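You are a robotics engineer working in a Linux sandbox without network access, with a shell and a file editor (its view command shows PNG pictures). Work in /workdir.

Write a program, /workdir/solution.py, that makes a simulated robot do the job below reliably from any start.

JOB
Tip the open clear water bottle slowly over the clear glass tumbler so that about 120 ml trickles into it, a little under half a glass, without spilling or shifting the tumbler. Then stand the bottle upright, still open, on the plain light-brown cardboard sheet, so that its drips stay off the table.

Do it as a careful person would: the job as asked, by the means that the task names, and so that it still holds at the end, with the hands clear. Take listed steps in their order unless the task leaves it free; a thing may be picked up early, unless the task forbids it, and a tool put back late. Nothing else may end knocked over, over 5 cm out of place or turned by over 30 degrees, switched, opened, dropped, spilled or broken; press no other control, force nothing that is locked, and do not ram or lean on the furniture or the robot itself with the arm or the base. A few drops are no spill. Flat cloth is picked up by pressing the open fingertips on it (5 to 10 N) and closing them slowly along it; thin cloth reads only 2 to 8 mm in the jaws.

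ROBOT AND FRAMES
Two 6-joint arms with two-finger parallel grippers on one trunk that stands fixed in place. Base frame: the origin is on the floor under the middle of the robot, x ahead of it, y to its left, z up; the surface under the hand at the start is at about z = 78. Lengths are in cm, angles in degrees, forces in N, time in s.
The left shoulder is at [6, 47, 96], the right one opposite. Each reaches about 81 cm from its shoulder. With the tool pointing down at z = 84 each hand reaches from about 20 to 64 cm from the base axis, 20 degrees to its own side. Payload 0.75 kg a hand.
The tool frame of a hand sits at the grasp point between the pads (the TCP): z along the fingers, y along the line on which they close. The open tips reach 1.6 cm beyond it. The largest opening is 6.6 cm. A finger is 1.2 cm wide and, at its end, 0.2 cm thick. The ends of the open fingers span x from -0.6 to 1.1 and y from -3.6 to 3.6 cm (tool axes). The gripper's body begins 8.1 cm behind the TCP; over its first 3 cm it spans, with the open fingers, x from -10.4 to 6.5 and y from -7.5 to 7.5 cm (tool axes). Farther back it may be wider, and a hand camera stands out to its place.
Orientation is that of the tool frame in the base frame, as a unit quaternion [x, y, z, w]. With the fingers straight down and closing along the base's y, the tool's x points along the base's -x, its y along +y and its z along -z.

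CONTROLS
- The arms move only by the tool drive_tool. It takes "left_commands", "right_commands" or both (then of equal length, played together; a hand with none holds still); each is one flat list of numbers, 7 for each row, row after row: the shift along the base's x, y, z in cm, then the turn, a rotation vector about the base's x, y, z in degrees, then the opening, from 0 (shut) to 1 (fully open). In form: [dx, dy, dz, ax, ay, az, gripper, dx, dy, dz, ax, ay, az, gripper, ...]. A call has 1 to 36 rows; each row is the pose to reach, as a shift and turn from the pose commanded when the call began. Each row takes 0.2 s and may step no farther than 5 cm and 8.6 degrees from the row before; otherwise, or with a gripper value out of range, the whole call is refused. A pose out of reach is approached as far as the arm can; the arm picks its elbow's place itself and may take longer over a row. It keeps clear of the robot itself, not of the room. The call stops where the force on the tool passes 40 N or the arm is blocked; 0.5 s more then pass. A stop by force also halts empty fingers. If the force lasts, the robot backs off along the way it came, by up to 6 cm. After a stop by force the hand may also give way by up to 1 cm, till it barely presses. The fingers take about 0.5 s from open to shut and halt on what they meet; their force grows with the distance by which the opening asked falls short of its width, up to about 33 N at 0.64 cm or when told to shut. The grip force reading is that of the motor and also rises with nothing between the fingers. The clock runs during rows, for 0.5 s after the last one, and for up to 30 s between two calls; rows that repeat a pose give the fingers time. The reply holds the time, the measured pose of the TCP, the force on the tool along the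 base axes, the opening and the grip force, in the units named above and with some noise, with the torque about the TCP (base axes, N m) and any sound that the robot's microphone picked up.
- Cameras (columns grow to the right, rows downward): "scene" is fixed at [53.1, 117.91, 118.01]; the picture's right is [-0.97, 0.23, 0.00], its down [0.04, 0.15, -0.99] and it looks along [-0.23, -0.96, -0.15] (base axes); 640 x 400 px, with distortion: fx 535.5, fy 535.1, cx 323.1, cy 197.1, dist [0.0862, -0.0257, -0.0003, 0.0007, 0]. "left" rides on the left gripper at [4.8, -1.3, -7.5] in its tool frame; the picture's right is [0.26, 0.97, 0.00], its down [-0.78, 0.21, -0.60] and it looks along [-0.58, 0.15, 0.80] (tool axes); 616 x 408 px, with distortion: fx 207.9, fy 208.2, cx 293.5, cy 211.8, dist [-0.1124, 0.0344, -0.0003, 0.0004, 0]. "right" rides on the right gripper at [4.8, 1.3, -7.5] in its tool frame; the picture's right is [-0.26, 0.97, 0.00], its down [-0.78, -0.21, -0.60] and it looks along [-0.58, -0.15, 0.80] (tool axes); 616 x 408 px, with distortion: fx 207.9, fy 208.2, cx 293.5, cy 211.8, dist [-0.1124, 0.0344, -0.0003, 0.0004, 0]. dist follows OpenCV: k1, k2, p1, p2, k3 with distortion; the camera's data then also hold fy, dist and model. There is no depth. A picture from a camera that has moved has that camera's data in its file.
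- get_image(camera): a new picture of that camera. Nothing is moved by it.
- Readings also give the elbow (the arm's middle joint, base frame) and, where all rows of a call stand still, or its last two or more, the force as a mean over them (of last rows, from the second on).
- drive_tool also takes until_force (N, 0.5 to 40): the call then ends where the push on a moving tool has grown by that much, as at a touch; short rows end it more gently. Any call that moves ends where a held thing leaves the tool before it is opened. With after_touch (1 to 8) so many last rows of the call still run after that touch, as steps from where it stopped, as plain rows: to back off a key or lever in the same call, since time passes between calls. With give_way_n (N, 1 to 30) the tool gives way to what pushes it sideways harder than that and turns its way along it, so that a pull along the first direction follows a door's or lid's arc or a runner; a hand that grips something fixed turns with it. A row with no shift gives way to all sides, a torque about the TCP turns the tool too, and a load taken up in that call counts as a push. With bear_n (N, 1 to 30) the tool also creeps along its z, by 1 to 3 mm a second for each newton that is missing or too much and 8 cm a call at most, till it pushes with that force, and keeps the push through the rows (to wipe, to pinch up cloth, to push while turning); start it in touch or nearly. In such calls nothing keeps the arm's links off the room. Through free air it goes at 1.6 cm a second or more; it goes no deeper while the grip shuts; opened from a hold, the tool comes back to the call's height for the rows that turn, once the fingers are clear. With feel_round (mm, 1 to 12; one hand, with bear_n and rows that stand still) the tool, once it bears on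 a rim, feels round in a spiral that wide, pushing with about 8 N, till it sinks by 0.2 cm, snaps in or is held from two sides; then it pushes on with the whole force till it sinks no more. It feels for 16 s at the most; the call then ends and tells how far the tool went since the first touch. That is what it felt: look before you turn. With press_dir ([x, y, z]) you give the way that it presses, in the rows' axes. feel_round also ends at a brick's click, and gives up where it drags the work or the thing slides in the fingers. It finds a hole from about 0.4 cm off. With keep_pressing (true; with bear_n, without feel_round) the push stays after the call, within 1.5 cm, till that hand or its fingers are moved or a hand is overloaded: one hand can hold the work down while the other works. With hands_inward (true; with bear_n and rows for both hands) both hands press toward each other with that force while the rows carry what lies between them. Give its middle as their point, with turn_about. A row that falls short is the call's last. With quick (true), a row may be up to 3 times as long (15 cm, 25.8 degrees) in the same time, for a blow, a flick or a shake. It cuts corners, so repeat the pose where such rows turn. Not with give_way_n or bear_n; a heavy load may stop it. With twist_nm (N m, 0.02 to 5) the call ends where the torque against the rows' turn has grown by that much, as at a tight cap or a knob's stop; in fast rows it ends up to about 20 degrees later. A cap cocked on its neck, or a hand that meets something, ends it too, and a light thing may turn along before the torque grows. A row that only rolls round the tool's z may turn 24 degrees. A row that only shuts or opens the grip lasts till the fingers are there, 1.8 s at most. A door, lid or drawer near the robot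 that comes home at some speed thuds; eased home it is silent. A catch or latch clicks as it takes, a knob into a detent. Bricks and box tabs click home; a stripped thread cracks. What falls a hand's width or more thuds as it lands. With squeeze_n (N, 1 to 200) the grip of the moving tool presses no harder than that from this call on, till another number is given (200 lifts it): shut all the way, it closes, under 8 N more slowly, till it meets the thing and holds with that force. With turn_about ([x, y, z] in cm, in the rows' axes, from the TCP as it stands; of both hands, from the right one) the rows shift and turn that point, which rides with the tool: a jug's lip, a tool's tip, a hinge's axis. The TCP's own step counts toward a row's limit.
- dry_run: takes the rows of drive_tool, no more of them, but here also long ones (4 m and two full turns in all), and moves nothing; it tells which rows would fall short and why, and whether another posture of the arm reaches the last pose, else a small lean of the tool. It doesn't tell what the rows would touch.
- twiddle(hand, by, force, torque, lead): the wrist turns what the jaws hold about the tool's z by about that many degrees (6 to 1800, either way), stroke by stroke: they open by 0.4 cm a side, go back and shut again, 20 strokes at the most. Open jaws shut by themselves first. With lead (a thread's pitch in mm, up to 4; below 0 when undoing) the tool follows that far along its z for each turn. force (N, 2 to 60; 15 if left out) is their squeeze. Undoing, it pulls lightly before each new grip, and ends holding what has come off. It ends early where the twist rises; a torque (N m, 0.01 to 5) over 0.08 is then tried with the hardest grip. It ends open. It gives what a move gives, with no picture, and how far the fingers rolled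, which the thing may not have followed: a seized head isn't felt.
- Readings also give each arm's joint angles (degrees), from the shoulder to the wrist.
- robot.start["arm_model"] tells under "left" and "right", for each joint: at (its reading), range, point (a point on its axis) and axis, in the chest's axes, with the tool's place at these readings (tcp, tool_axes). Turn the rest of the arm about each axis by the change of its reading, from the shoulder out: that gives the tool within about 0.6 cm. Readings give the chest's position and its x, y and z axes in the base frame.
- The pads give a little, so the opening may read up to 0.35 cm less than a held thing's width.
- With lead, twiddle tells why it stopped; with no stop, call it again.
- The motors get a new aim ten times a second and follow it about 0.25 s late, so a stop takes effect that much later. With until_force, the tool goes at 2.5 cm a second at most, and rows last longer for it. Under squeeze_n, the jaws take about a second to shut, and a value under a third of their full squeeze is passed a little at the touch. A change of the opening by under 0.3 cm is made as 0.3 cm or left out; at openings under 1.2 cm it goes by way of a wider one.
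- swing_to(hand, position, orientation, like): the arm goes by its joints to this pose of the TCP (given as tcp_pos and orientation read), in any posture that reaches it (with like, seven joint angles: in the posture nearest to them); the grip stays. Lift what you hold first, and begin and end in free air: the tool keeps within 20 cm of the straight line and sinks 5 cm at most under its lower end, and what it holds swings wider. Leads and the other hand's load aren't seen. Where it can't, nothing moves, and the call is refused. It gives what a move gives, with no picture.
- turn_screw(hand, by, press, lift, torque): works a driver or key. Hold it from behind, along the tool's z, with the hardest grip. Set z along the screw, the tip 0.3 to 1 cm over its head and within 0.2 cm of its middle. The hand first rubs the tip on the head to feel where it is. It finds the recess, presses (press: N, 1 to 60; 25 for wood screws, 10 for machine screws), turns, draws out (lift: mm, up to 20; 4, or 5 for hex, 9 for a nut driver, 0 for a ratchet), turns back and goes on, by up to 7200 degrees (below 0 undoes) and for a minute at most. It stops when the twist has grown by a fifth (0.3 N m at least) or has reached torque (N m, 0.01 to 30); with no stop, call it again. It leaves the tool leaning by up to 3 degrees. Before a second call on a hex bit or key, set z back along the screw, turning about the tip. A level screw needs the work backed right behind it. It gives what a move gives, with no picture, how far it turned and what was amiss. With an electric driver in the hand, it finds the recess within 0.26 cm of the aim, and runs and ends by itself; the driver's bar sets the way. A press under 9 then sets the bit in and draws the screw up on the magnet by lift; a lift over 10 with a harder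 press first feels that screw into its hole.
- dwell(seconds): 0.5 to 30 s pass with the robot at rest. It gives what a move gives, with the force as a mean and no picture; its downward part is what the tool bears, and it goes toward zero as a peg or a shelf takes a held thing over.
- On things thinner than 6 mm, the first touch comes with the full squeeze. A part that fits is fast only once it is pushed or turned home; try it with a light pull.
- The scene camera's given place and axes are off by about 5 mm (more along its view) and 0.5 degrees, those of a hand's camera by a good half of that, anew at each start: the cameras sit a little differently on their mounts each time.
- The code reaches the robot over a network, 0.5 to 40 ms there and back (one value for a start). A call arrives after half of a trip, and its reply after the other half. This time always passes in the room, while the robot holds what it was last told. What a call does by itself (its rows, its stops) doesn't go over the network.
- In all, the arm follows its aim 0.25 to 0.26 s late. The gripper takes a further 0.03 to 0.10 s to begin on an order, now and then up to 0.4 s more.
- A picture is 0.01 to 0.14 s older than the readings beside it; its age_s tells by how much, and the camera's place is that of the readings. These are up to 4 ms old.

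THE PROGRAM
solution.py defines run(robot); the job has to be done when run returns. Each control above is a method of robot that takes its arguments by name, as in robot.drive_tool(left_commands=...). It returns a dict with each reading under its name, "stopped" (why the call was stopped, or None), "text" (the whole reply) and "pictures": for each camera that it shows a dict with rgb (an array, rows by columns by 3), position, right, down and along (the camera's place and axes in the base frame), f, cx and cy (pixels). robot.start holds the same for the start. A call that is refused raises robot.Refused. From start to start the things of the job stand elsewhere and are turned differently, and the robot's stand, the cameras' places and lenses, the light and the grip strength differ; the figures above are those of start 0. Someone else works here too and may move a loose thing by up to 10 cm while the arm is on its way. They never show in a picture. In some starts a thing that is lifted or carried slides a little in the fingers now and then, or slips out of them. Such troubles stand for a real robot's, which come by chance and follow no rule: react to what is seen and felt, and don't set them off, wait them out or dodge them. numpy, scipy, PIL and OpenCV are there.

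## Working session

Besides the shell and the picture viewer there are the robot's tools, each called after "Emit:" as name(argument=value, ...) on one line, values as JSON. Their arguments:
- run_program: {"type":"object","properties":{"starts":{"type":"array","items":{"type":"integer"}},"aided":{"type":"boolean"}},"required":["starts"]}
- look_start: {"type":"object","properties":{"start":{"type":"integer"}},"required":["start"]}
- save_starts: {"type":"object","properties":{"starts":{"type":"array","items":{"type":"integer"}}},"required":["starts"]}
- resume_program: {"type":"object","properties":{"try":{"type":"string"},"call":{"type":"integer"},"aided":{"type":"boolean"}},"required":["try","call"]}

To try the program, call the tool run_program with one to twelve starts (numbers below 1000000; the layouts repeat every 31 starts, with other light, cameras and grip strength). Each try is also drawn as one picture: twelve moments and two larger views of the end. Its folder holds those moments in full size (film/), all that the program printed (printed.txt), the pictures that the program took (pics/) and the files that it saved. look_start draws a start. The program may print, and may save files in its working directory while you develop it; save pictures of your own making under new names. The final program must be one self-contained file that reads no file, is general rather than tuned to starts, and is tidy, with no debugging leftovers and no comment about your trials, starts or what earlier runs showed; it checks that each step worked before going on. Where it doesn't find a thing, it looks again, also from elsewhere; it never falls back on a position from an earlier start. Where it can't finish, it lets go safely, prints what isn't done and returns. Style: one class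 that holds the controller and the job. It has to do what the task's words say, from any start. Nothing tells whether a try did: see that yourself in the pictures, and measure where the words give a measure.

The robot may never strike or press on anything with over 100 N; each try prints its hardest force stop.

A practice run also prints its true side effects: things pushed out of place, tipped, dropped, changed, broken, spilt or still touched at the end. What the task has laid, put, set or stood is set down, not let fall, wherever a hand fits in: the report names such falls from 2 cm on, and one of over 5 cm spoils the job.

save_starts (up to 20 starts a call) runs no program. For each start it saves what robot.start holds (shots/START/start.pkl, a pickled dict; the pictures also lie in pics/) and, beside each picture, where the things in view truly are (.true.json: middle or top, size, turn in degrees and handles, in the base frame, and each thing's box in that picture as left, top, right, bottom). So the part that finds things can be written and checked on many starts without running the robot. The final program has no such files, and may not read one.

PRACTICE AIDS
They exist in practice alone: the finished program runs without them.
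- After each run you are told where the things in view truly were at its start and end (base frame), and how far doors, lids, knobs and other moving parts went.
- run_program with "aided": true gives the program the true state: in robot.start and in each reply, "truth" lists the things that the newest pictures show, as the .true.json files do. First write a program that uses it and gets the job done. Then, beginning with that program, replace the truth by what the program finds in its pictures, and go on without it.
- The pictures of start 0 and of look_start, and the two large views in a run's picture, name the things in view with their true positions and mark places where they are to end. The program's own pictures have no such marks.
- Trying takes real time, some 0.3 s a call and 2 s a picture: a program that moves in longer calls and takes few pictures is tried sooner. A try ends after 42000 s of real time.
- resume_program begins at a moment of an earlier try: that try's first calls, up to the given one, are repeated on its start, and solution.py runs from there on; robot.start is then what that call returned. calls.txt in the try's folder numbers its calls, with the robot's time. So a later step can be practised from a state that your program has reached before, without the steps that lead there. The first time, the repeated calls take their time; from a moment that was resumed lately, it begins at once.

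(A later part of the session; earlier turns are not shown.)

```bash
cd /workdir && wc -l src/*; cut -c1-210 runs/007_start14/say.txt | awk 'NR<22 || NR%2==0 || !/level/'; cut -c1-210 runs/007_start8/say.txt
```

```text
  116 src/a_head.py
  211 src/b_vision.py
  221 src/c_find.py
  164 src/d_plan.py
  440 src/e_job.py
 1152 total
[16 16.0] survey -> None None b[0.99 0.18] t[0.3  0.09] s[0.91 0.17]
[16 16.0] choose_hand -> None right
[25 29.4] reach_for_bottle -> 47.54457903608989 right b[0.29 0.59] t[-0.21  0.43] s[0.6  0.49]
[38 37.9] close_in -> True right gap 6.6 grip [ 0.16  0.06 -0.7 ] [ 0.17 -0.59 -0.78] mid [49.26  2.47 89.04] tilt 1.7 TRUE [50.1, 2.1, 88.6] 0
[39 39.6] set_fingers -> None right gap 5.31 grip [ 0.16  0.06 -0.7 ] [ 0.17 -0.59 -0.78] mid [49.23  2.6  89.04] tilt 2.0
[40 39.6] measure_grip -> True right gap 5.31 grip [ 0.13 -0.2  -0.69] [ 0.2  -0.38 -0.94] mid [49.43  2.43 89.06] tilt 2.0 TRUE [50.2, 2.1, 88.7] 0
[45 44.2] measure_grip -> True right gap 5.25 grip [ 0.21 -0.25 -0.75] [ 0.11 -4.28 -0.53] mid [49.9   2.46 94.69] tilt 4.1 TRUE [50.6, 2.2, 94.3] 3
[45 44.2] take_bottle -> None right gap 5.25 grip [ 0.21 -0.25 -0.75] [ 0.11 -4.28 -0.53] mid [49.9   2.46 94.69] tilt 4.1
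[47 47.0] carry -> None right gap 5.2 grip [ 0.21 -0.25 -0.75] [ 0.11 -4.28 -0.53] mid [45.38  9.41 94.61] tilt 0.6
[50 52.3] watch -> None right b[ 4.29 -6.11] t[-0.21  0.43] s[0.6  0.49] gap 5.2 grip [ 0.21 -0.25 -0.75] [ 0.11 -4.28 -0.53] mid [45.39  9.5  94.65] tilt 0.6
[57 60.3] sight_ring -> True right b[ 4.27 -5.96] t[-0.49  0.73] s[0.4  0.73] gap 5.22 grip [ 0.21 -0.25 -0.75] [ 0.11 -4.28 -0.53] mid [44.35  9.92 90.25] tilt 57.9 TRUE [45.7, 8.8, 89.7] 56
[58 60.3] sight_ring -> True right b[ 4.26 -5.98] t[-0.5   0.71] s[0.39 0.71] gap 5.22 grip [ 0.21 -0.25 -0.75] [ 0.11 -4.28 -0.53] mid [44.41  9.89 90.26] tilt 57.8 TRUE [45.7, 8.8, 89.7] 56
[59 60.3] sight_ring -> True right b[ 4.26 -5.98] t[-0.5   0.71] s[0.38 0.71] gap 5.22 grip [ 0.21 -0.25 -0.75] [ 0.11 -4.28 -0.53] mid [44.46  9.86 90.25] tilt 57.8 TRUE [45.7, 8.8, 89.7] 56
[59 60.3] get_ready ->  right gap 5.22 grip [ 0.21 -0.25 -0.75] [ 0.11 -4.28 -0.53] mid [44.46  9.86 90.25] tilt 57.8
[60 60.3] tilt 57.8 (56) level 4.60 edge 0.07 vol 0 rate 0.0 lip [2.27 0.54 7.71] ring [ 0.14  0.01 -0.02] 0.31
[62 61.3] tilt 59.0 (58) level 4.55 edge 0.07 vol 0 rate 0.0 lip [1.98 0.46 7.38] ring [ 0.78 -0.07 -0.1 ] 0.31
[64 62.3] tilt 60.1 (59) level 4.55 edge 0.07 vol 0 rate 0.0 lip [1.9  0.48 7.17] ring [ 0.35 -0.02  0.01] 0.27
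[66 63.2] tilt 61.1 (60) level 4.60 edge 0.07 vol 0 rate 0.0 lip [1.79 0.44 6.95] ring [ 0.56 -0.07 -0.  ] 0.28
[68 64.2] tilt 62.2 (61) level 4.55 edge 0.07 vol 0 rate 0.0 lip [1.64 0.42 6.69] ring [ 0.73 -0.12 -0.08] 0.32
[70 65.1] tilt 63.3 (62) level 4.60 edge 0.06 vol 0 rate 0.0 lip [1.48 0.4  6.41] ring [ 0.61 -0.13  0.06] 0.31
[72 66.1] tilt 64.0 (63) level 4.55 edge 0.08 vol 0 rate 0.0 lip [1.43 0.38 6.27] ring [ 0.49 -0.08  0.08] 0.30
[74 67.3] tilt 65.3 (64) level 2.05 edge 0.07 vol 0 rate 0.0 lip [1.29 0.31 5.97] ring [0.3  0.03 0.16] 0.26
[78 69.2] tilt 67.6 (66) level 4.55 edge 0.07 vol 0 rate 0.0 lip [1.13 0.32 5.5 ] ring [ 0.07 -0.03  0.18] 0.31
[82 71.1] tilt 69.6 (68) level 9.05 edge 0.08 vol 0 rate 0.0 lip [0.96 0.23 5.07] ring [ 0.54 -0.04  0.14] 0.35
[86 73.0] tilt 72.2 (71) level 4.60 edge 0.08 vol 0 rate 0.0 lip [0.75 0.13 4.53] ring [ 1.53 -0.32 -0.2 ] 0.42
[90 75.0] tilt 74.2 (73) level 4.55 edge 0.08 vol 0 rate 0.0 lip [0.65 0.   4.11] ring [ 1.43 -0.26 -0.14] 0.39
[94 76.9] tilt 76.3 (75) level 4.60 edge 0.07 vol 0 rate 0.0 lip [ 0.61 -0.05  3.71] ring [ 1.3  -0.26 -0.15] 0.45
[98 79.0] tilt 78.8 (77) level 4.60 edge 0.09 vol 0 rate 0.0 lip [ 0.41 -0.23  3.11] ring [ 0.85 -0.15 -0.1 ] 0.35
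[102 81.0] tilt 80.9 (79) level 2.15 edge 0.16 vol 34 rate 11.2 lip [ 0.42 -0.36  2.68] ring [ 0.85 -0.11 -0.06] 0.36
[106 82.9] tilt 80.9 (79) level 2.35 edge 0.21 vol 41 rate 14.1 lip [ 0.43 -0.37  2.67] ring [ 0.78 -0.11 -0.09] 0.35
[110 84.8] tilt 81.9 (80) level 2.65 edge 0.18 vol 52 rate 2.6 lip [ 0.37 -0.41  2.38] ring [ 0.63 -0.14 -0.03] 0.35
[114 86.7] tilt 83.3 (82) level 3.15 edge 0.20 vol 70 rate 10.1 lip [ 0.39 -0.49  2.22] ring [ 0.08 -0.    0.11] 0.33
[118 88.6] tilt 83.3 (82) level 3.70 edge 0.21 vol 91 rate 9.3 lip [ 0.4  -0.51  2.17] ring [ 0.49 -0.09  0.01] 0.33
[122 90.5] tilt 83.3 (82) level 3.80 edge 0.24 vol 94 rate 3.3 lip [ 0.38 -0.52  2.15] ring [ 0.65 -0.12 -0.03] 0.36
[126 92.4] tilt 84.4 (83) level 4.10 edge 0.14 vol 106 rate 4.7 lip [ 0.27 -0.62  1.82] ring [ 0.09 -0.02  0.1 ] 0.32
[131 96.3] tilt 58.6 (57) level 4.55 edge 0.18 vol 123 rate 0.0 lip [2.01 0.53 6.75] ring [ 0.3  -0.01 -0.01] 0.30
[137 104.5] pour -> None right gap 5.19 grip [ 0.21 -0.25 -0.75] [ 0.11 -4.28 -0.53] mid [44.84  9.52 94.3 ] tilt 0.0
[141 110.5] watch -> None right b[ 4.26 -5.78] t[-0.5   0.71] s[0.38 0.71] gap 5.19 grip [ 0.21 -0.25 -0.75] [ 0.11 -4.28 -0.53] mid [44.88  9.49 94.54] tilt 0.3
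[143 110.5] measure_grip -> True right gap 5.19 grip [ 0.65 -0.21 -0.96] [-0.18 -6.82  0.84] mid [44.77  9.16 94.16] tilt 3.1 TRUE [45.7, 8.6, 93.9] 1
[148 117.2] carry -> None right gap 5.19 grip [ 0.65 -0.21 -0.96] [-0.18 -6.82  0.84] mid [ 34.65 -13.11  94.34] tilt 0.0
[150 117.2] measure_grip -> True right gap 5.19 grip [ 0.63 -0.23 -0.96] [-0.19 -7.33  0.88] mid [ 34.69 -13.12  94.36] tilt 0.0 TRUE [35.5, -13.7, 94.2] 2
[159 126.2] lower -> True right gap 5.2 grip [ 0.63 -0.23 -0.96] [-0.19 -7.33  0.88] mid [ 35.02 -12.82  89.09] tilt 0.0
[160 127.7] set_fingers -> None right gap 6.6 grip [ 0.63 -0.23 -0.96] [-0.19 -7.33  0.88] mid [ 34.77 -12.95  88.14] tilt 0.0
[167 136.7] back_off -> None right
[168 136.7] stand_bottle -> None right TRUE [35.5, -14.0, 88.9] 0
[8 7.3] survey -> None None b[-0.38  0.58] t[-0.76  0.47] s[0.2  0.36]
[8 7.3] choose_hand -> None left
[17 21.0] reach_for_bottle -> -51.318127446056124 left b[-0.38  0.58] t[-0.76  0.47] s[0.2  0.36]
[28 28.8] close_in -> True left gap 6.61 grip [ 0.1   0.08 -0.71] [-0.12  0.11  0.57] mid [49.84  8.83 88.49] tilt 0.9 TRUE [49.5, 8.5, 88.6] 0
[29 30.6] set_fingers -> None left gap 5.38 grip [ 0.1   0.08 -0.71] [-0.12  0.11  0.57] mid [49.88  8.82 88.51] tilt 0.8
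[30 30.6] measure_grip -> True left gap 5.38 grip [ 0.09  0.14 -0.65] [-0.18 -0.04  0.85] mid [49.96  8.82 88.51] tilt 0.3 TRUE [49.5, 8.5, 88.7] 0
[34 34.3] measure_grip -> True left gap 5.35 grip [ 0.1   0.18 -0.7 ] [-0.26 -1.88  1.21] mid [49.87  8.81 93.17] tilt 0.9 TRUE [49.4, 8.4, 93.3] 2
[34 34.3] take_bottle -> None left gap 5.35 grip [ 0.1   0.18 -0.7 ] [-0.26 -1.88  1.21] mid [49.87  8.81 93.17] tilt 0.9
[43 46.5] carry -> None left gap 5.35 grip [ 0.1   0.18 -0.7 ] [-0.26 -1.88  1.21] mid [65.17 32.83 94.1 ] tilt 0.0
[48 55.1] watch -> None left b[-15.88 -23.22] t[-0.76  0.47] s[0.2  0.36] gap 5.35 grip [ 0.1   0.18 -0.7 ] [-0.26 -1.88  1.21] mid [65.3  32.9  94.11] tilt 0.0
```

View /workdir/runs/007_start14/film.png

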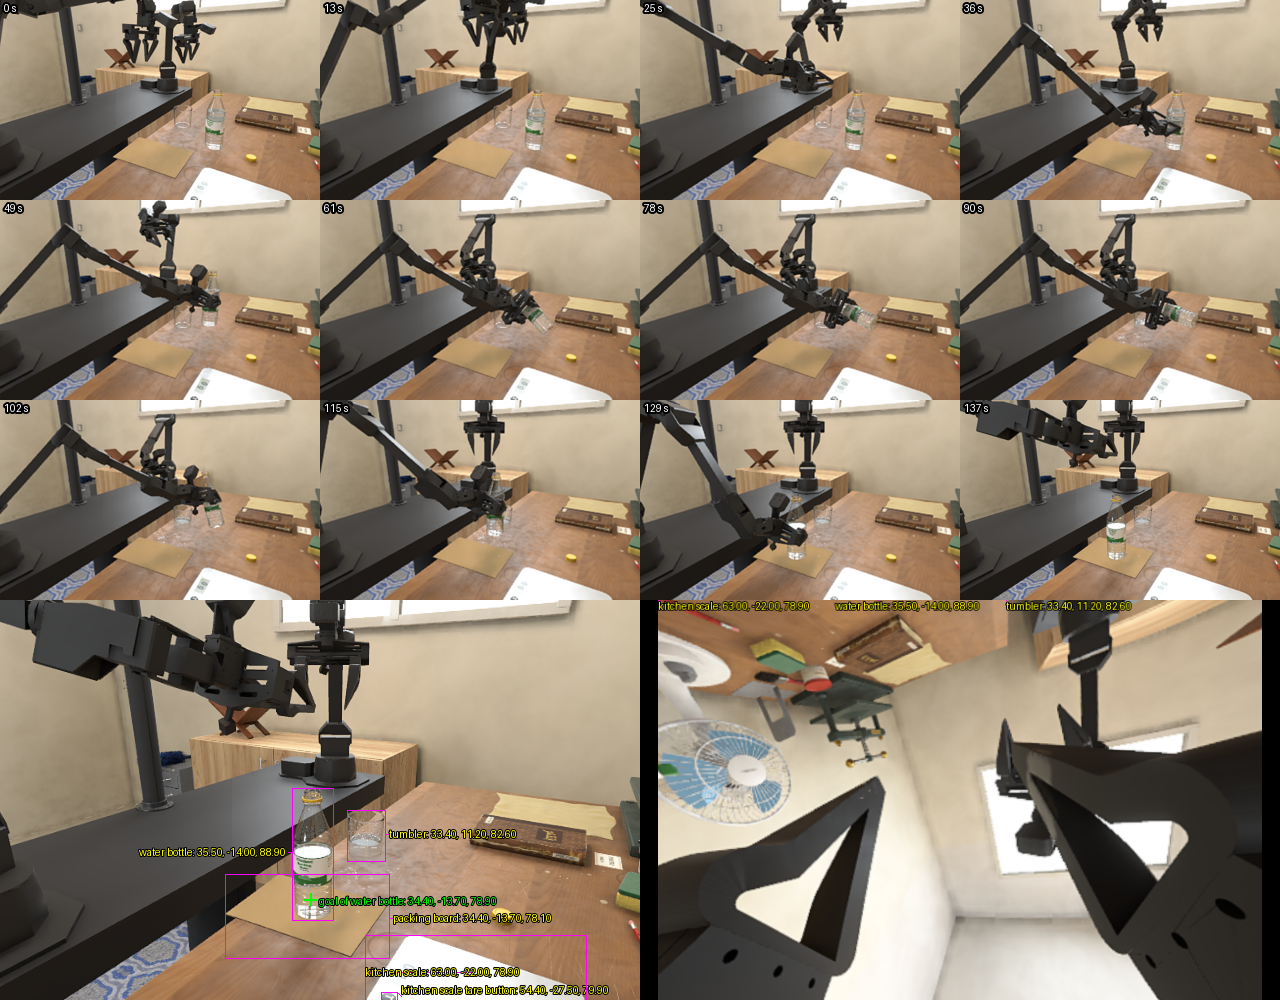

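```bash
cd /workdir && cat build.sh && wc -l src/*.py && cat src/a_head.py src/b_vision.py
```

```text
#!/bin/bash
# build.sh [dev file]
cd /workdir
if [ -z "$1" ]; then cat src/[a-z]_*.py > solution.py; else cat src/[a-z]_*.py devlib.py "$@" > solution.py; fi
python3 -c "import ast;ast.parse(open('solution.py').read())" && wc -l solution.py
  116 src/a_head.py
  211 src/b_vision.py
  221 src/c_find.py
  164 src/d_plan.py
  440 src/e_job.py
 1152 total
"""Pour about 120 ml from the water bottle into the tumbler, then stand the bottle on the cardboard.

One hand takes the bottle from the side and tips it by rolling its wrist. The other hand's camera
watches the bottle's mouth and the water level. Lengths are in cm, angles in degrees, volumes in ml.
"""
from types import SimpleNamespace

import cv2
import numpy as np
from scipy import ndimage
from scipy.spatial.transform import Rotation

UP = np.array([0.0, 0.0, 1.0])
TABLE = 78.0
SIDES = {"left": 1, "right": -1}

# The bottle, from its foot up.
BOTTLE_RADIUS, BOTTLE_HEIGHT = 3.2, 21.3
LABEL_LOW, LABEL_HIGH = 6.25, 11.3
RING_RADIUS, RING_HEIGHT = 1.5, 19.95
MOUTH_RADIUS = 1.2

# The tumbler; its inside is a cone.
RIM_RADIUS, RIM_HEIGHT = 3.85, 9.2
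FLOOR_RADIUS, FLOOR_HEIGHT = 3.34, 1.2
BASE_RADIUS = 3.37
INNER_RIM_RADIUS = 3.7

# The sheet. Tints are the logarithms of green and of blue over red; the sheet's is given over the wood's.
SHEET_HALF, SHEET_THICKNESS = np.array([11.5, 7.9]), 0.2
WOOD_TINT, SHEET_TINT = np.array([-0.31, -0.68]), np.array([0.14, 0.21])

# The arms.
UPPER_ARM, FOREARM, WRIST_TO_TCP, ELBOW_OFFSET = 30.6, 30.0, 20.0, 11.3
# Outline of a finger as its camera sees it: tool x, distance out from the pad, tool z.
FINGER = np.array([[-0.77, 0.0, -2.0], [-0.06, 0.0, 1.6], [0.91, 0.0, 1.6], [1.35, 1.37, -1.0]])
# The hand as balls: tool x, y, z and radius.
HAND = np.array([[0, 3.6, 0, 1], [0, -3.6, 0, 1], [0, 5, -5, 2], [0, -5, -5, 2], [0, 6, -9.5, 2],
                 [0, -6, -9.5, 2], [4.5, 0, -8.5, 2], [-8, 0, -9.5, 3], [0, 0, -14, 4], [0, 0, -20, 4.5]])
BEAM_FRONT, BEAM_TOP = 18.0, 83.0  # the beam that carries the arms

# The way of doing the job.
AMOUNT = 120.0
GRIP_HEIGHT, GRIP_DEPTH, GRIP_PITCH, SQUEEZE = 9.5, 0.7, 12.0, 20.0
STAND_OFF = 14.0  # from here the hand goes straight in to the bottle
CARRY_HEIGHT = 5.5  # of the bottle's foot over the table
HIGH = 113.0  # the hand clears everything on the table at this height
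READY_TILT, POUR_TILT, MAX_TILT = 58.0, 82.0, 92.0
LIP_BEFORE_MIDDLE, LIP_OVER_RIM = 0.5, 3.0  # at POUR_TILT

# Where to search, and the poses to search from: x, y to the hand's own side, z, yaw, pitch.
AREA = np.array([16.0, -48.0]), np.array([70.0, 40.0])
SURVEYS = [[(26, 17, 113, 0, 88), (29, 17, 117, -14, 62)],
           [(24, 28, 113, -35, 92), (38, 12, 116, 0, 80), (36, 24, 115, -40, 60)],
           [(22, 12, 115, 20, 85), (30, 12, 116, 15, 55), (44, 20, 113, -20, 75)]]
PARKED = (27, 34, 115, -25, 70)

# The estimate: each arm's joint offsets, then x and y of each thing.
SLOTS = {"left": slice(0, 7), "right": slice(7, 14),
         "bottle": slice(14, 16), "tumbler": slice(16, 18), "sheet": slice(18, 20)}
JOINT_ERRORS = np.array([0.9, 1.0, 0.0, 1.2, 2.8, 2.0, 2.4])


class Failure(Exception):
    """A step of the job cannot be finished."""


# ---------------------------------------------------------------- geometry

def unit(v):
    return v / np.linalg.norm(v, axis=-1, keepdims=True)


def heading(angle):
    """The level unit vector with this azimuth."""
    return np.array([np.cos(np.radians(angle)), np.sin(np.radians(angle)), 0.0])


def azimuth(v):
    return np.degrees(np.arctan2(v[1], v[0]))


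def at_height(point, z):
    return np.array([point[0], point[1], z])


def apart(a, b):
    """Distance of two points as seen from above."""
    return np.hypot(a[0] - b[0], a[1] - b[1])


def turn(vector):
    return Rotation.from_rotvec(vector, degrees=True).as_matrix()


def turn_between(start, end):
    return Rotation.from_matrix(end @ start.T).as_rotvec(degrees=True)


def tilt(axis):
    return np.degrees(np.arccos(np.clip(axis[2], -1, 1)))


def tool_frame(yaw, pitch):
    """Tool axes for fingers that point along yaw and dip by pitch, with the camera below them."""
    along = heading(yaw) * np.cos(np.radians(pitch)) - UP * np.sin(np.radians(pitch))
    across = heading(yaw + 90)
    return np.stack([np.cross(across, along), across, along], axis=1)


def spokes(axis, toward, angles):
    """Unit vectors square to the axis, at these angles from the side that faces `toward`."""
    front = unit(toward - axis * (toward @ axis))
    angles = np.radians(angles)[:, None]
    return np.cos(angles) * front + np.sin(angles) * np.cross(axis, front)


# ---------------------------------------------------------------- pictures

def project(shot, points):
    """Pixels of points in the base frame; those behind the camera land outside the picture."""
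    local = (points - shot.position) @ shot.axes.T
    xy = np.clip(local[..., :2] / np.maximum(local[..., 2:], 1e-3), -5, 5)
    r2 = (xy ** 2).sum(-1, keepdims=True)
    return xy * (1 + r2 * (shot.dist[0] + r2 * shot.dist[1])) * shot.focal + shot.centre


def sample(image, pixels):
    pixels = np.asarray(pixels, np.float32)
    grid = pixels.reshape(len(pixels), -1, 2)
    values = cv2.remap(image, grid, None, cv2.INTER_LINEAR, borderMode=cv2.BORDER_REPLICATE)
    return values.reshape(pixels.shape[:-1] + image.shape[2:])


def finger_outline(side, gap):
    return np.stack([FINGER[:, 0], side * (gap / 2 + FINGER[:, 1]), FINGER[:, 2]], axis=1)


def make_shot(picture, mount, tcp, tool, gap=None):
    """A hand camera's picture as log colours, with its pose and the part that is clear of fingers."""
    shot = SimpleNamespace(
        tcp=tcp, tool=tool, position=tcp + tool @ mount.position, axes=mount.axes @ tool.T,
        focal=np.array([picture["f"], picture.get("fy", picture["f"])]),
        centre=np.array([picture["cx"], picture["cy"]]), dist=picture.get("dist", (0, 0)),
        colour=np.log(np.asarray(picture["rgb"], np.float32) + 12))
    free = np.zeros(shot.colour.shape[:2], np.uint8)
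    free[2:-2, 2:-2] = 1
    for side in (-1, 1) if gap is not None else ():
        corners = project(shot, tcp + finger_outline(side, gap) @ tool.T)
        corners[[0, 3]] = corners[[1, 2]] + 900 * unit(corners[[0, 3]] - corners[[1, 2]])
        cv2.fillPoly(free, [np.int32(corners)], 0)
        cv2.polylines(free, [np.int32(corners)], True, 0, 7)
    shot.free = free.astype(np.float32)
    return shot


def camera_axes(picture):
    return np.array([picture["right"], picture["down"], picture["along"]], float)


def find_mount(picture, tcp, tool, gap):
    """Where a camera sits on its hand, set right by the fingers that it sees."""
    mount = SimpleNamespace(axes=camera_axes(picture) @ tool, given=(picture["position"] - tcp) @ tool)
    mount.position = mount.given
    mount.position = mount.given - fit_fingers(make_shot(picture, mount, tcp, tool), gap)
    mount.view = make_shot(picture, mount, np.zeros(3), np.eye(3), gap)
    mount.margins = cv2.distanceTransform(np.uint8(mount.view.free), cv2.DIST_L2, 3)
    return mount


def darkness(colour):
    return -colour.mean(-1)


def greenness(colour):
    return colour[..., 1] - np.maximum(colour[..., 0], colour[..., 2])


def yellowness(colour):
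    return np.maximum(colour[..., 1] - colour[..., 2] - np.abs(colour[..., 0] - colour[..., 1]), 0)


def whiteness(colour):
    return saturate(0.3 - np.ptp(colour, axis=-1), 0.1) * saturate(colour.mean(-1) - 4.3, 0.3)


def greyness(colour):
    """Rises from wood to water, glass and paper."""
    return colour[..., 2] - colour[..., 0]


STEP = 0.5  # pixels between the samples across an outline


def rise(values, blur):
    """Height of a step up along the second axis."""
    return ndimage.gaussian_filter1d(values, blur / STEP, 1, order=1, mode="nearest") * 2.5 * blur / STEP


def ridge(values, half_width):
    """How far a value stands out over both its neighbours along the second axis."""
    smooth = ndimage.gaussian_filter1d(values, max(0.5, half_width / 4) / STEP, 1, mode="nearest")
    k = int(round(half_width / STEP))
    padded = np.pad(smooth, ((0, 0), (k, k)), mode="edge")
    return smooth - np.maximum(padded[:, :-2 * k], padded[:, 2 * k:])


def saturate(values, half):
    values = np.maximum(values, 0)
    return values / (values + half)


def curve(points, inward, cue, weight=1.0):
    """A piece of outline; `cue` rates colour profiles that run across it toward `inward`."""
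    return SimpleNamespace(points=points, inward=inward, cue=cue, weight=weight)


def across(shot, piece):
    pixels = project(shot, piece.points)
    normals = unit(np.gradient(pixels, axis=0)[:, ::-1] * [1, -1] + 1e-9)
    inward = project(shot, piece.points + 0.05 * piece.inward) - pixels
    return pixels, normals * np.where((normals * inward).sum(1) < 0, -1, 1)[:, None]


def responses(shot, piece, reach):
    """Cue values across a piece of outline, and where they can be seen."""
    pixels, normals = across(shot, piece)
    offsets = np.arange(-reach, reach + STEP / 2, STEP)
    spots = pixels[:, None] + offsets[:, None] * normals[:, None]
    return piece.cue(sample(shot.colour, spots)), sample(shot.free, spots) > 0.99


def align(shot, outline, spread, prior=0.02):
    """Find the parameters at which outline(parameters) lies best on the picture.

    A cross-entropy search, from blurred cues to sharp ones, around zero and within about
    `spread`. Gives the parameters and, for each piece, its mean cue and the share of it in view.
    """
    rng = np.random.default_rng(0)
    spread = np.asarray(spread, float)
    best = np.zeros(len(spread))
    for scope in (1.0, 0.35, 0.12):
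        pieces = outline(best * spread)
        pixels, normals = (np.vstack(part) for part in zip(*(across(shot, p) for p in pieces)))
        moved = [np.vstack([p.points for p in outline((best + 0.01 * e) * spread)])
                 for e in np.eye(len(best))]
        slopes = np.stack([((project(shot, m) - pixels) * normals).sum(1) / 0.01 for m in moved])
        sway = np.linalg.norm(slopes, axis=0)
        reach = int(np.clip(2.5 * scope * np.median(sway), 4, 70)) + 8
        table = []
        for piece in pieces:
            values, seen = responses(shot, piece, reach)
            table.append(np.where(seen, values, 0.15) * piece.weight / len(values))
        table = np.vstack(table) / sum(p.weight for p in pieces)
        mean, cover = np.zeros(len(best)), np.eye(len(best)) * scope ** 2
        for blur in np.geomspace(max(0.35 * scope * np.median(sway), 0.5), 0.4, 10):
            soft = ndimage.gaussian_filter1d(table, blur / STEP, 1, mode="nearest")
            tries = rng.multivariate_normal(mean, cover, 900)
            index = np.clip((tries @ slopes + reach) / STEP + 0.5, 0, table.shape[1] - 1).astype(int)
            score = soft[np.arange(len(soft)), index].sum(1)
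            score -= prior / (1 + blur) * ((best + tries) ** 2).sum(1) / 2
            elite = tries[np.argsort(score)[-60:]]
            mean, cover = elite.mean(0), 1.5 * np.cov(elite.T).reshape(cover.shape) + 0.1 * cover
        best = best + mean
    match, in_view = [], []
    for piece in outline(best * spread):
        values, seen = responses(shot, piece, 12)
        middle = values.shape[1] // 2
        seen = seen[:, middle]
        match.append(values[seen, middle - 1:middle + 2].max(1).mean() if seen.any() else 0.0)
        in_view.append(seen.mean())
    return best * spread, np.array(match), np.array(in_view)


def lean(axis, angles):
    """The axis turned by two small angles about directions square to it."""
    return turn(angles @ spokes(axis, np.array([0.3, 0.2, -0.1]) + np.cross(axis, UP), [0, 90])) @ axis


def fit_fingers(shot, gap):
    """How far the fingers appear from where they should, in the tool's axes."""
    def cue(profiles):
        return saturate(rise(darkness(profiles), 1.2), 0.4)

    def outline(shift):
        pieces = []
        for side in (-1, 1):
            corners = shot.tcp + (finger_outline(side, gap) + shift) @ shot.tool.T
            for start, end in zip(corners[:-1], corners[1:]):
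                points = start + np.linspace(0.1, 0.9, 12)[:, None] * (end - start)
                pieces.append(curve(points, unit(corners.mean(0) - points), cue))
        return pieces

    return align(shot, outline, [0.35] * 3)[0]


def ring_outline(shot, centre, axis, span):
    """The yellow ring at the bottle's neck, to `span` degrees either side of its near point."""
    view = shot.position - centre
    half_width = np.clip(0.35 * shot.focal[0] / np.linalg.norm(view), 2.5, 6)

    def cue(profiles):
        return saturate(ridge(yellowness(profiles), half_width), 0.12)

    circle = spokes(axis, view, np.linspace(-span, span, 36))
    return curve(centre + RING_RADIUS * circle, -circle, cue)


def bottle_outline(shot, foot, axis, waist=BOTTLE_RADIUS):
    """The label's two green borders and two sides, and the ring."""
    view = shot.position - foot
    distance = np.linalg.norm(view - axis * (view @ axis))
    flank = np.degrees(np.arccos(min(BOTTLE_RADIUS / distance, 0.9)))
    arc = BOTTLE_RADIUS * spokes(axis, view, np.linspace(-0.9, 0.9, 30) * flank)

    def border(profiles):
        return saturate(rise(greenness(profiles), 1.2), 0.1)

    def side(profiles):
        return saturate(np.linalg.norm(rise(profiles, 1.0), axis=-1), 0.25)

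    pieces = [curve(foot + LABEL_LOW * axis + arc, axis, border),
              curve(foot + LABEL_HIGH * axis + arc, -axis, border)]
    heights = np.linspace(LABEL_LOW + 0.1, LABEL_HIGH - 0.1, 24)[:, None]
    for spoke in spokes(axis, view, [-flank, flank]):
        pieces.append(curve(foot + heights * axis + waist * spoke, -spoke, side, 0.8))
    return pieces + [ring_outline(shot, foot + RING_HEIGHT * axis, axis, 130)]
```

```bash
cd /workdir && cat src/c_find.py src/d_plan.py
```

```text
def tumbler_outline(shot, foot, axis):
    """The dark rim, the greyish floor and the near edge of the base."""
    view = shot.position - foot
    zoom = shot.focal[0] / np.linalg.norm(view - RIM_HEIGHT * axis)

    def rim(profiles):
        return saturate(ridge(darkness(profiles), np.clip(0.3 * zoom, 2.0, 4)), 0.15)

    def floor(profiles):
        return saturate(rise(greyness(profiles), 1.5), 0.08)

    circle = spokes(axis, view, np.linspace(-175, 175, 60))
    return [curve(foot + RIM_HEIGHT * axis + RIM_RADIUS * circle, -circle, rim, 1.5),
            curve(foot + FLOOR_HEIGHT * axis + FLOOR_RADIUS * circle, -circle, floor),
            curve(foot + BASE_RADIUS * circle[20:40], -circle[20:40], floor, 0.4)]


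def fit_standing(shot, outline, foot, axis, pivot, shift, angle):
    """A round thing near a guessed pose, which may be off by `shift` and by `angle` about `pivot`."""
    def pose(x):
        leaning = lean(axis, x[3:])
        return foot + x[:3] + pivot * (axis - leaning), leaning

    x, match, in_view = align(shot, lambda x: outline(shot, *pose(x)), [shift] * 3 + [angle] * 2)
    found_foot, found_axis = pose(x)
    return SimpleNamespace(foot=found_foot, axis=found_axis, match=match, in_view=in_view)


def table_grid(low, high, pitch):
    x, y = np.meshgrid(np.arange(low[0], high[0], pitch), np.arange(low[1], high[1], pitch), indexing="ij")
    return np.stack([x, y, np.full_like(x, TABLE)], axis=-1)


def peaks(score, spacing, count):
    """Indices of the highest local maxima of a map."""
    tops = np.argwhere((score == ndimage.maximum_filter(score, spacing)) & (score > 0))
    return [tuple(top) for top in tops[np.argsort(-score[tuple(tops.T)])[:count]]]


def rim_candidates(shot, low, high, count=4):
    """Spots over which a dark circle of about the rim's size shows at the rim's height."""
    pitch, margin = 0.2, 5.5
    spots = table_grid(low - margin, high + margin, pitch)
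    pixels = project(shot, spots + RIM_HEIGHT * UP)
    plan = cv2.GaussianBlur(sample(darkness(shot.colour), pixels), (0, 0), 0.7)
    free = sample(shot.free, pixels)

    def shifted(image, offset):
        matrix = np.float32([[1, 0, -offset[1] / pitch], [0, 1, -offset[0] / pitch]])
        return cv2.warpAffine(image, matrix, image.shape[::-1], borderMode=cv2.BORDER_REPLICATE)

    radii = RIM_RADIUS * np.array([0.86, 0.93, 1.0, 1.07, 1.15])
    score = np.zeros((len(radii),) + plan.shape, np.float32)
    for angle in range(0, 180, 10):
        way = heading(angle)
        line = plan - np.maximum(shifted(plan, 0.6 * way), shifted(plan, -0.6 * way))
        line = cv2.dilate(saturate(line, 0.12) * free, np.ones((2, 2)))
        for total, radius in zip(score, radii):
            total += shifted(line, radius * way) + shifted(line, -radius * way)
    return [spots[top] for top in peaks(score.max(0), 15, count)]


def bottle_candidates(shot, low, high, count=5):
    """Spots over which a yellow ring shows at the neck's height and green at the label's."""
    def stripes(image, half):
        thin = cv2.morphologyEx(cv2.GaussianBlur(image, (0, 0), 0.7), cv2.MORPH_TOPHAT, np.ones((13, 13)))
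        return saturate(thin, half) * shot.free

    def along(image, blur, height, points):
        soft = cv2.GaussianBlur(cv2.dilate(image, np.ones((blur, blur))), (0, 0), blur / 3)
        return sample(soft, project(shot, spots[:, :, None] + height * UP + points)).mean(-1)

    spots = table_grid(low, high, 0.5)
    front = unit((shot.position - spots) * [1, 1, 0])[:, :, None]
    angles = np.radians(np.linspace(-60, 60, 7))[:, None]
    arc = BOTTLE_RADIUS * (np.cos(angles) * front + np.sin(angles) * np.cross(UP, front))
    colour = cv2.GaussianBlur(shot.colour, (0, 0), 0.7)
    green = saturate(greenness(colour), 0.08) * shot.free
    white = whiteness(colour) * shot.free
    ring = along(stripes(yellowness(shot.colour), 0.25), 5, RING_HEIGHT,
                 RING_RADIUS * spokes(UP, heading(0), np.arange(0, 360, 30)))
    label = (along(green, 7, LABEL_LOW, arc) + along(green, 7, LABEL_HIGH, arc)
             + along(white, 5, LABEL_HIGH - 1.5, arc))
    return [spots[top] for top in peaks(label * ring ** 2, 9, count)]


def sighting(fit, height, depth_noise, quality):
    """Add to a fit its best-known point, which lies at `height` on its axis, and how good it is."""
    fit.height, fit.point = height, fit.foot + height * fit.axis
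    fit.depth_noise, fit.quality = depth_noise, quality * (tilt(fit.axis) < 14)
    return fit


def best_fit(fits, least):
    best = max(fits, key=lambda fit: fit.quality, default=None)
    return best if best is not None and best.quality >= least else None


def fit_bottle(shot, foot, axis, shift, angle, waist=BOTTLE_RADIUS):
    def outline(shot, foot, axis):
        return bottle_outline(shot, foot, axis, waist)

    fit = fit_standing(shot, outline, foot, axis, (LABEL_LOW + LABEL_HIGH) / 2, shift, angle)
    lower, upper, *sides, ring = fit.match * fit.in_view
    fit.label = np.cbrt(lower * upper * np.mean(sides))
    band = BOTTLE_RADIUS * spokes(fit.axis, shot.position - fit.foot, np.linspace(-60, 60, 25))
    white = whiteness(sample(shot.colour, project(shot, fit.foot + 9.5 * fit.axis + band))).mean()
    return sighting(fit, 12.0, 6e-4, np.cbrt(lower * np.mean(sides) * ring) * min(white / 0.4, 1.0))


def fit_tumbler(shot, foot, shift):
    fit = fit_standing(shot, tumbler_outline, foot, UP, RIM_HEIGHT, shift, 4.0)
    rim, floor, _ = fit.match * fit.in_view
    return sighting(fit, RIM_HEIGHT, 2.5e-4, rim ** 0.75 * min(floor, 0.5) ** 0.25)


def find_tumbler(shot, low, high):
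    return best_fit([fit_tumbler(shot, spot, 1.5) for spot in rim_candidates(shot, low, high)], 0.34)


def find_bottle(shot, low, high):
    return best_fit([fit_bottle(shot, spot, UP, 1.5, 4.0) for spot in bottle_candidates(shot, low, high)], 0.42)


def sheet_outline(centre, axes):
    def edge(profiles):
        return np.sqrt(saturate(rise(profiles[..., 1], 1.2), 0.15)
                       * saturate(rise(profiles[..., 1] - profiles[..., 0], 1.8), 0.06))

    corners = centre + np.array([[1, 1], [1, -1], [-1, -1], [-1, 1]]) * SHEET_HALF @ axes[:, :2].T
    return [curve(np.linspace(start, end, 32)[1:-1], unit(2 * centre - start - end), edge)
            for start, end in zip(corners, np.roll(corners, 1, axis=0))]


def find_sheet(shot, low, high):
    """The rectangle that is a little paler and less red than the wood round it."""
    pitch, margin = 0.5, 16
    spots = table_grid(low - margin, high + margin, pitch)
    pixels = project(shot, spots)
    colour, free = sample(shot.colour, pixels), sample(shot.free, pixels)
    tint = colour[..., 1:] - colour[..., :1]
    wooden = (free > 0.9) & (np.abs(tint - WOOD_TINT) < [0.15, 0.25]).all(-1)
    if wooden.sum() < 400:
        return None
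    off = (tint - np.quantile(tint[wooden], 0.35, axis=0) - SHEET_TINT) / [0.07, 0.13]
    evidence = np.float32((np.exp(-(off ** 2).sum(-1) / 2) - 0.4) * free)
    window = table_grid([-margin] * 2, [margin + pitch] * 2, pitch)
    options = []
    for yaw in range(0, 180, 6):
        outside = (np.abs(window @ turn(yaw * UP)[:, :2]) - SHEET_HALF).max(-1)
        kernel = np.float32(outside < 0) - np.float32((outside >= 0) & (outside < 2.5))
        score = cv2.filter2D(evidence, -1, kernel / (outside < 0).sum(), borderType=cv2.BORDER_CONSTANT)
        score[((spots[..., :2] < low) | (spots[..., :2] > high)).any(-1)] = 0
        options.append((score.max(), yaw, np.unravel_index(score.argmax(), score.shape)))
    likeness, yaw, top = max(options)
    if likeness < 0.25:
        return None

    def pose(x):
        return spots[top] + x[:3], turn(x[3:]) @ turn(yaw * UP)

    x, match, in_view = align(shot, lambda x: sheet_outline(*pose(x)), [1.5, 1.5, 1.5, 3, 3, 4])
    centre, axes = pose(x)
    edges = np.sort(match * in_view)
    fit = SimpleNamespace(foot=centre - SHEET_THICKNESS * UP, axis=axes[:, 2], yaw=azimuth(axes[:, 0]))
    return best_fit([sighting(fit, SHEET_THICKNESS, 2.5e-4, np.sqrt(edges[1] * edges.mean()))], 0.3)


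FINDERS = {"bottle": find_bottle, "tumbler": find_tumbler, "sheet": find_sheet}


def fit_ring(shot, centre, axis):
    """The middle of the yellow ring at the neck near a guess, and how well it shows."""
    def outline(shift):
        return [ring_outline(shot, centre + shift, axis, 175)]

    shift, match, in_view = align(shot, outline, [1.0] * 3, prior=0.04)
    return centre + shift, match[0] * in_view[0]


def inner_radius(height):
    return np.interp(height, [FLOOR_HEIGHT, RIM_HEIGHT], [FLOOR_RADIUS, INNER_RIM_RADIUS])


def volume_at(level):
    radius = inner_radius(level)
    return np.pi * (level - FLOOR_HEIGHT) * (FLOOR_RADIUS ** 2 + FLOOR_RADIUS * radius + radius ** 2) / 3


HEIGHTS = np.arange(-1.0, RIM_HEIGHT, 0.05)


def wall_greyness(shot, tumbler):
    """Greyness of the tumbler's far wall, a row for each of HEIGHTS."""
    arc = spokes(tumbler.axis, tumbler.foot - shot.position, np.linspace(-55, 55, 41))
    wall = tumbler.foot + HEIGHTS[:, None, None] * tumbler.axis + inner_radius(HEIGHTS)[:, None, None] * arc
    return greyness(sample(shot.colour, project(shot, wall)))


def water_level(wall, dry_wall):
    """The height up to which the far wall has turned grey, and how sharply that shows."""
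    profile = np.median(wall - dry_wall, axis=1)
    edge = -ndimage.gaussian_filter1d(profile, 4, order=1, mode="nearest") * 10
    edge[HEIGHTS < FLOOR_HEIGHT - 0.3] = 0
    return HEIGHTS[edge.argmax()], edge.max()


def sight_weights(ray, depth_noise):
    """Rows that turn an error of a sighted point into units of its noise, across and along the ray."""
    distance = np.linalg.norm(ray)
    return np.vstack([spokes(unit(ray), UP, [0, 90]) / (0.1 + 0.005 * distance),
                      unit(ray) / (0.1 + depth_noise * distance ** 2)])


def agreeing(sightings):
    """The best group of (shot, fit) pairs that put a thing at the same place, best first."""
    groups = [[s for s in sightings if apart(s[1].point, fit.point) < 8] for _, fit in sightings]
    group = max(groups, key=lambda group: sum(fit.quality ** 2 for _, fit in group), default=[])
    return sorted(group, key=lambda s: -s[1].quality)

# ---------------------------------------------------------------- planning

def arm_joints(shoulder, position, rotation):
    """Waist, shoulder, elbow and the three wrist angles for a pose, and the wrist's distance."""
    wrist = position - WRIST_TO_TCP * rotation[:, 2] - shoulder
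    span = np.linalg.norm(wrist)
    rise_angle = np.degrees(np.arcsin(wrist[2] / span))
    half_bend = np.degrees(np.arccos(min(span / (UPPER_ARM + FOREARM), 1.0)))
    dip = half_bend - rise_angle
    upper = 90 - rise_angle - half_bend - ELBOW_OFFSET
    m = tool_frame(azimuth(wrist), dip).T @ rotation
    side = 1.0 if m[0, 2] >= 0 else -1.0
    wrist_angles = np.degrees([np.arctan2(side * m[1, 2], side * m[0, 2]),
                               side * np.arccos(np.clip(m[2, 2], -1, 1)),
                               np.arctan2(side * m[2, 1], -side * m[2, 0])])
    return np.r_[azimuth(wrist), upper, 90 + dip - upper, wrist_angles], span


def strain(shoulder, position, rotation, bend):
    """How awkward a pose is with the wrist bent down (bend 1) or up (-1); over 5 it won't do."""
    angles, span = arm_joints(shoulder, position, rotation)
    closeness = apart(position - WRIST_TO_TCP * rotation[:, 2], shoulder)
    excesses = [(span - 51) / 3.5, (span - 58) / 0.7, (26 - closeness) / 4.5, (min(angles[1], 75) - 62) / 5,
                (18 - bend * angles[4]) / 7, (abs(angles[4]) - 85) / 8,
                (abs(angles[3]) - 70) / 8, (abs(angles[5]) - 150) / 9]
    return sum(max(0.0, e) ** 2 for e in excesses)


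def crowding(position, rotation, tumbler, balls=HAND):
    """How near the hand comes to the tumbler and the robot's beam; over 5 it won't do."""
    centres = position + balls[:, :3] @ rotation.T
    gaps = [np.hypot(np.maximum(np.hypot(*(centres - tumbler).T[:2]) - RIM_RADIUS, 0),
                     np.maximum(centres[:, 2] - TABLE - RIM_HEIGHT, 0)),
            np.hypot(np.maximum(centres[:, 0] - BEAM_FRONT, 0), np.maximum(centres[:, 2] - BEAM_TOP, 0)) + 2]
    return sum(max(0.0, 4.0 - (gap - balls[:, 3]).min()) ** 2 for gap in gaps)


def between(start, end, shares):
    """Poses on the straight way from one pose to another."""
    twist = turn_between(start[1], end[1])
    return [(start[0] + s * (end[0] - start[0]), turn(s * twist) @ start[1]) for s in shares]


def side_approach(shoulder, foot, tumbler, back):
    """The best direction from which to hold a bottle that stands at foot, and its cost."""
    def cost(yaw):
        rotation = tool_frame(yaw, GRIP_PITCH)
        spots = [foot + GRIP_HEIGHT * UP - d * heading(yaw) for d in np.linspace(-GRIP_DEPTH, back, 4)]
        return (max(strain(shoulder, p, rotation, -1) for p in spots)
                + max(crowding(p, rotation, tumbler) for p in spots) + ((yaw - radial) / 70) ** 2)

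    radial = azimuth(foot - shoulder)
    return min((cost(yaw), yaw) for yaw in radial + np.arange(-80, 81, 10))


def usual_grip():
    """The bottle's foot and axis in the tool's frame when it is held as planned."""
    rotation = tool_frame(0, GRIP_PITCH)
    return SimpleNamespace(foot=(-GRIP_HEIGHT * UP - GRIP_DEPTH * heading(0)) @ rotation, axis=UP @ rotation)


def lip_of(foot, axis):
    """The lowest point of the bottle's mouth."""
    return foot + BOTTLE_HEIGHT * axis - MOUTH_RADIUS * unit(UP - axis * axis[2] + 1e-9)


def rolled(upright, grip, sense, angle):
    """The tool rolled about its fingers till the bottle is tipped by angle, to the left for sense 1."""
    rolls = np.arange(0.0, 125.0, 5.0)
    tilts = [tilt(upright @ turn([0, 0, -sense * roll]) @ grip.axis) for roll in rolls]
    return upright @ turn([0, 0, -sense * np.interp(angle, tilts[3:], rolls[3:])])


def pour_position(upright, grip, sense, rim):
    """Where the TCP has to stay for the lip to pass over the middle of the rim."""
    rotation = rolled(upright, grip, sense, POUR_TILT)
    axis = rotation @ grip.axis
    goal = rim + LIP_OVER_RIM * UP - LIP_BEFORE_MIDDLE * unit(at_height(axis, 0))
    return goal - lip_of(rotation @ grip.foot, axis)


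def plan_pour(shoulder, grip, sense, tumbler):
    """The best tool axes, with the bottle still upright, for pouring, and their cost."""
    def cost(yaw):
        upright = tool_frame(yaw, GRIP_PITCH)
        position = pour_position(upright, grip, sense, at_height(tumbler, TABLE + RIM_HEIGHT))
        poses = [(at_height(position, TABLE + GRIP_HEIGHT + CARRY_HEIGHT), upright),
                 (position, rolled(upright, grip, sense, MAX_TILT))]
        return max(strain(shoulder, *pose, -1) for pose in poses) + ((yaw - radial) / 70) ** 2

    radial = azimuth(tumbler - shoulder)
    best, yaw = min((cost(yaw), yaw) for yaw in radial + np.arange(-60, 61, 5))
    return best, tool_frame(yaw, GRIP_PITCH)


def plan_place(shoulder, centre, sheet_yaw, tumbler):
    """The best spot on the sheet and direction for standing the bottle there, and their cost."""
    room = SHEET_HALF - BOTTLE_RADIUS - 1.8
    sides = np.stack([heading(sheet_yaw), heading(sheet_yaw + 90)])
    inward = sides @ unit(at_height(shoulder - centre, 0))
    options = []
    for way in (-5, -2.5, 0, 2, 4, 6, 9, 16):
        spot = centre + np.clip(way * inward, -room, room) @ sides
        cost, yaw = side_approach(shoulder, spot, tumbler, 7.0)
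        options.append((cost + (apart(spot, centre) / 4) ** 2, spot, yaw))
    return min(options, key=lambda option: option[0])


def plan_carry(shoulder, start, end, grip, tumbler):
    """Poses by which the upright bottle gets past the tumbler: straight on, or by way of one more."""
    bottle = [np.r_[grip.foot + h * grip.axis, BOTTLE_RADIUS] for h in (1, 5, 9)]
    balls = np.vstack([HAND, bottle])

    def cost(stops):
        poses = [pose for a, b in zip([start] + stops, stops) for pose in between(a, b, np.arange(1, 7) / 7)]
        return (max(crowding(*pose, tumbler, balls) for pose in poses)
                + max(strain(shoulder, *pose, -1) for pose in poses) / 2)

    if cost([end]) < 0.5:
        return [end]
    (middle, rotation), = between(start, end, [0.5])
    detours = [d * heading(a) for d in (6, 12, 18) for a in range(0, 360, 30)] + [12 * UP]
    options = [(cost([end]), [end])]
    for detour in detours:
        stops = [(middle + detour, rotation), end]
        options.append((cost(stops) + np.linalg.norm(detour) / 25 + detour[2] / 6, stops))
    return min(options, key=lambda option: option[0])[1]


def plan_look(shoulder, mount, points, target, distance, elevation, toward=None, lowest=0.0):
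    """A tool pose that has all points in clear view, from about this far off the target and this
    steeply, and if given in about the direction `toward`. The TCP stays above `lowest`."""
    options = []
    radial = azimuth(target - shoulder)
    toward = radial if toward is None else toward
    for bearing in radial + np.arange(-40, 41, 20):
        for extra in (0, 2, 4, 7, 10, 14, 19, 25):
            camera = target + (distance + extra) * (np.tan(np.radians(elevation)) * UP - heading(bearing))
            camera[2] = max(camera[2], lowest + 4)
            wish = (extra / 4) ** 2 + ((bearing - toward) / 30) ** 2
            for swerve in (-8, 0, 8):
                for pitch in range(30, 100, 6):
                    rotation = tool_frame(bearing + swerve, pitch)
                    position = camera - rotation @ mount.position
                    margin = sample(mount.margins, project(mount.view, (points - position) @ rotation)[None]).min()
                    if margin > 0:
                        cost = wish + (max(24 - margin, 0) / 8) ** 2 + strain(shoulder, position, rotation, 1)
                        options.append((cost, position, rotation))
    if not options:
        raise Failure("no place to watch from")
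    return min(options, key=lambda option: option[0])[1:]


def joint_lines(model, angles):
    """Direction and a point of each joint's axis at these readings, in the chest's axes."""
    rotation, origin = np.eye(3), np.zeros(3)
    axes, points = [], []
    for at, angle, axis, point in zip(model["at"], angles, model["axis"], model["point"]):
        axes.append(rotation @ axis)
        points.append(rotation @ point + origin)
        step = turn((angle - at) * axes[-1])
        rotation, origin = step @ rotation, step @ (origin - points[-1]) + points[-1]
    return np.array(axes), np.array(points)
```

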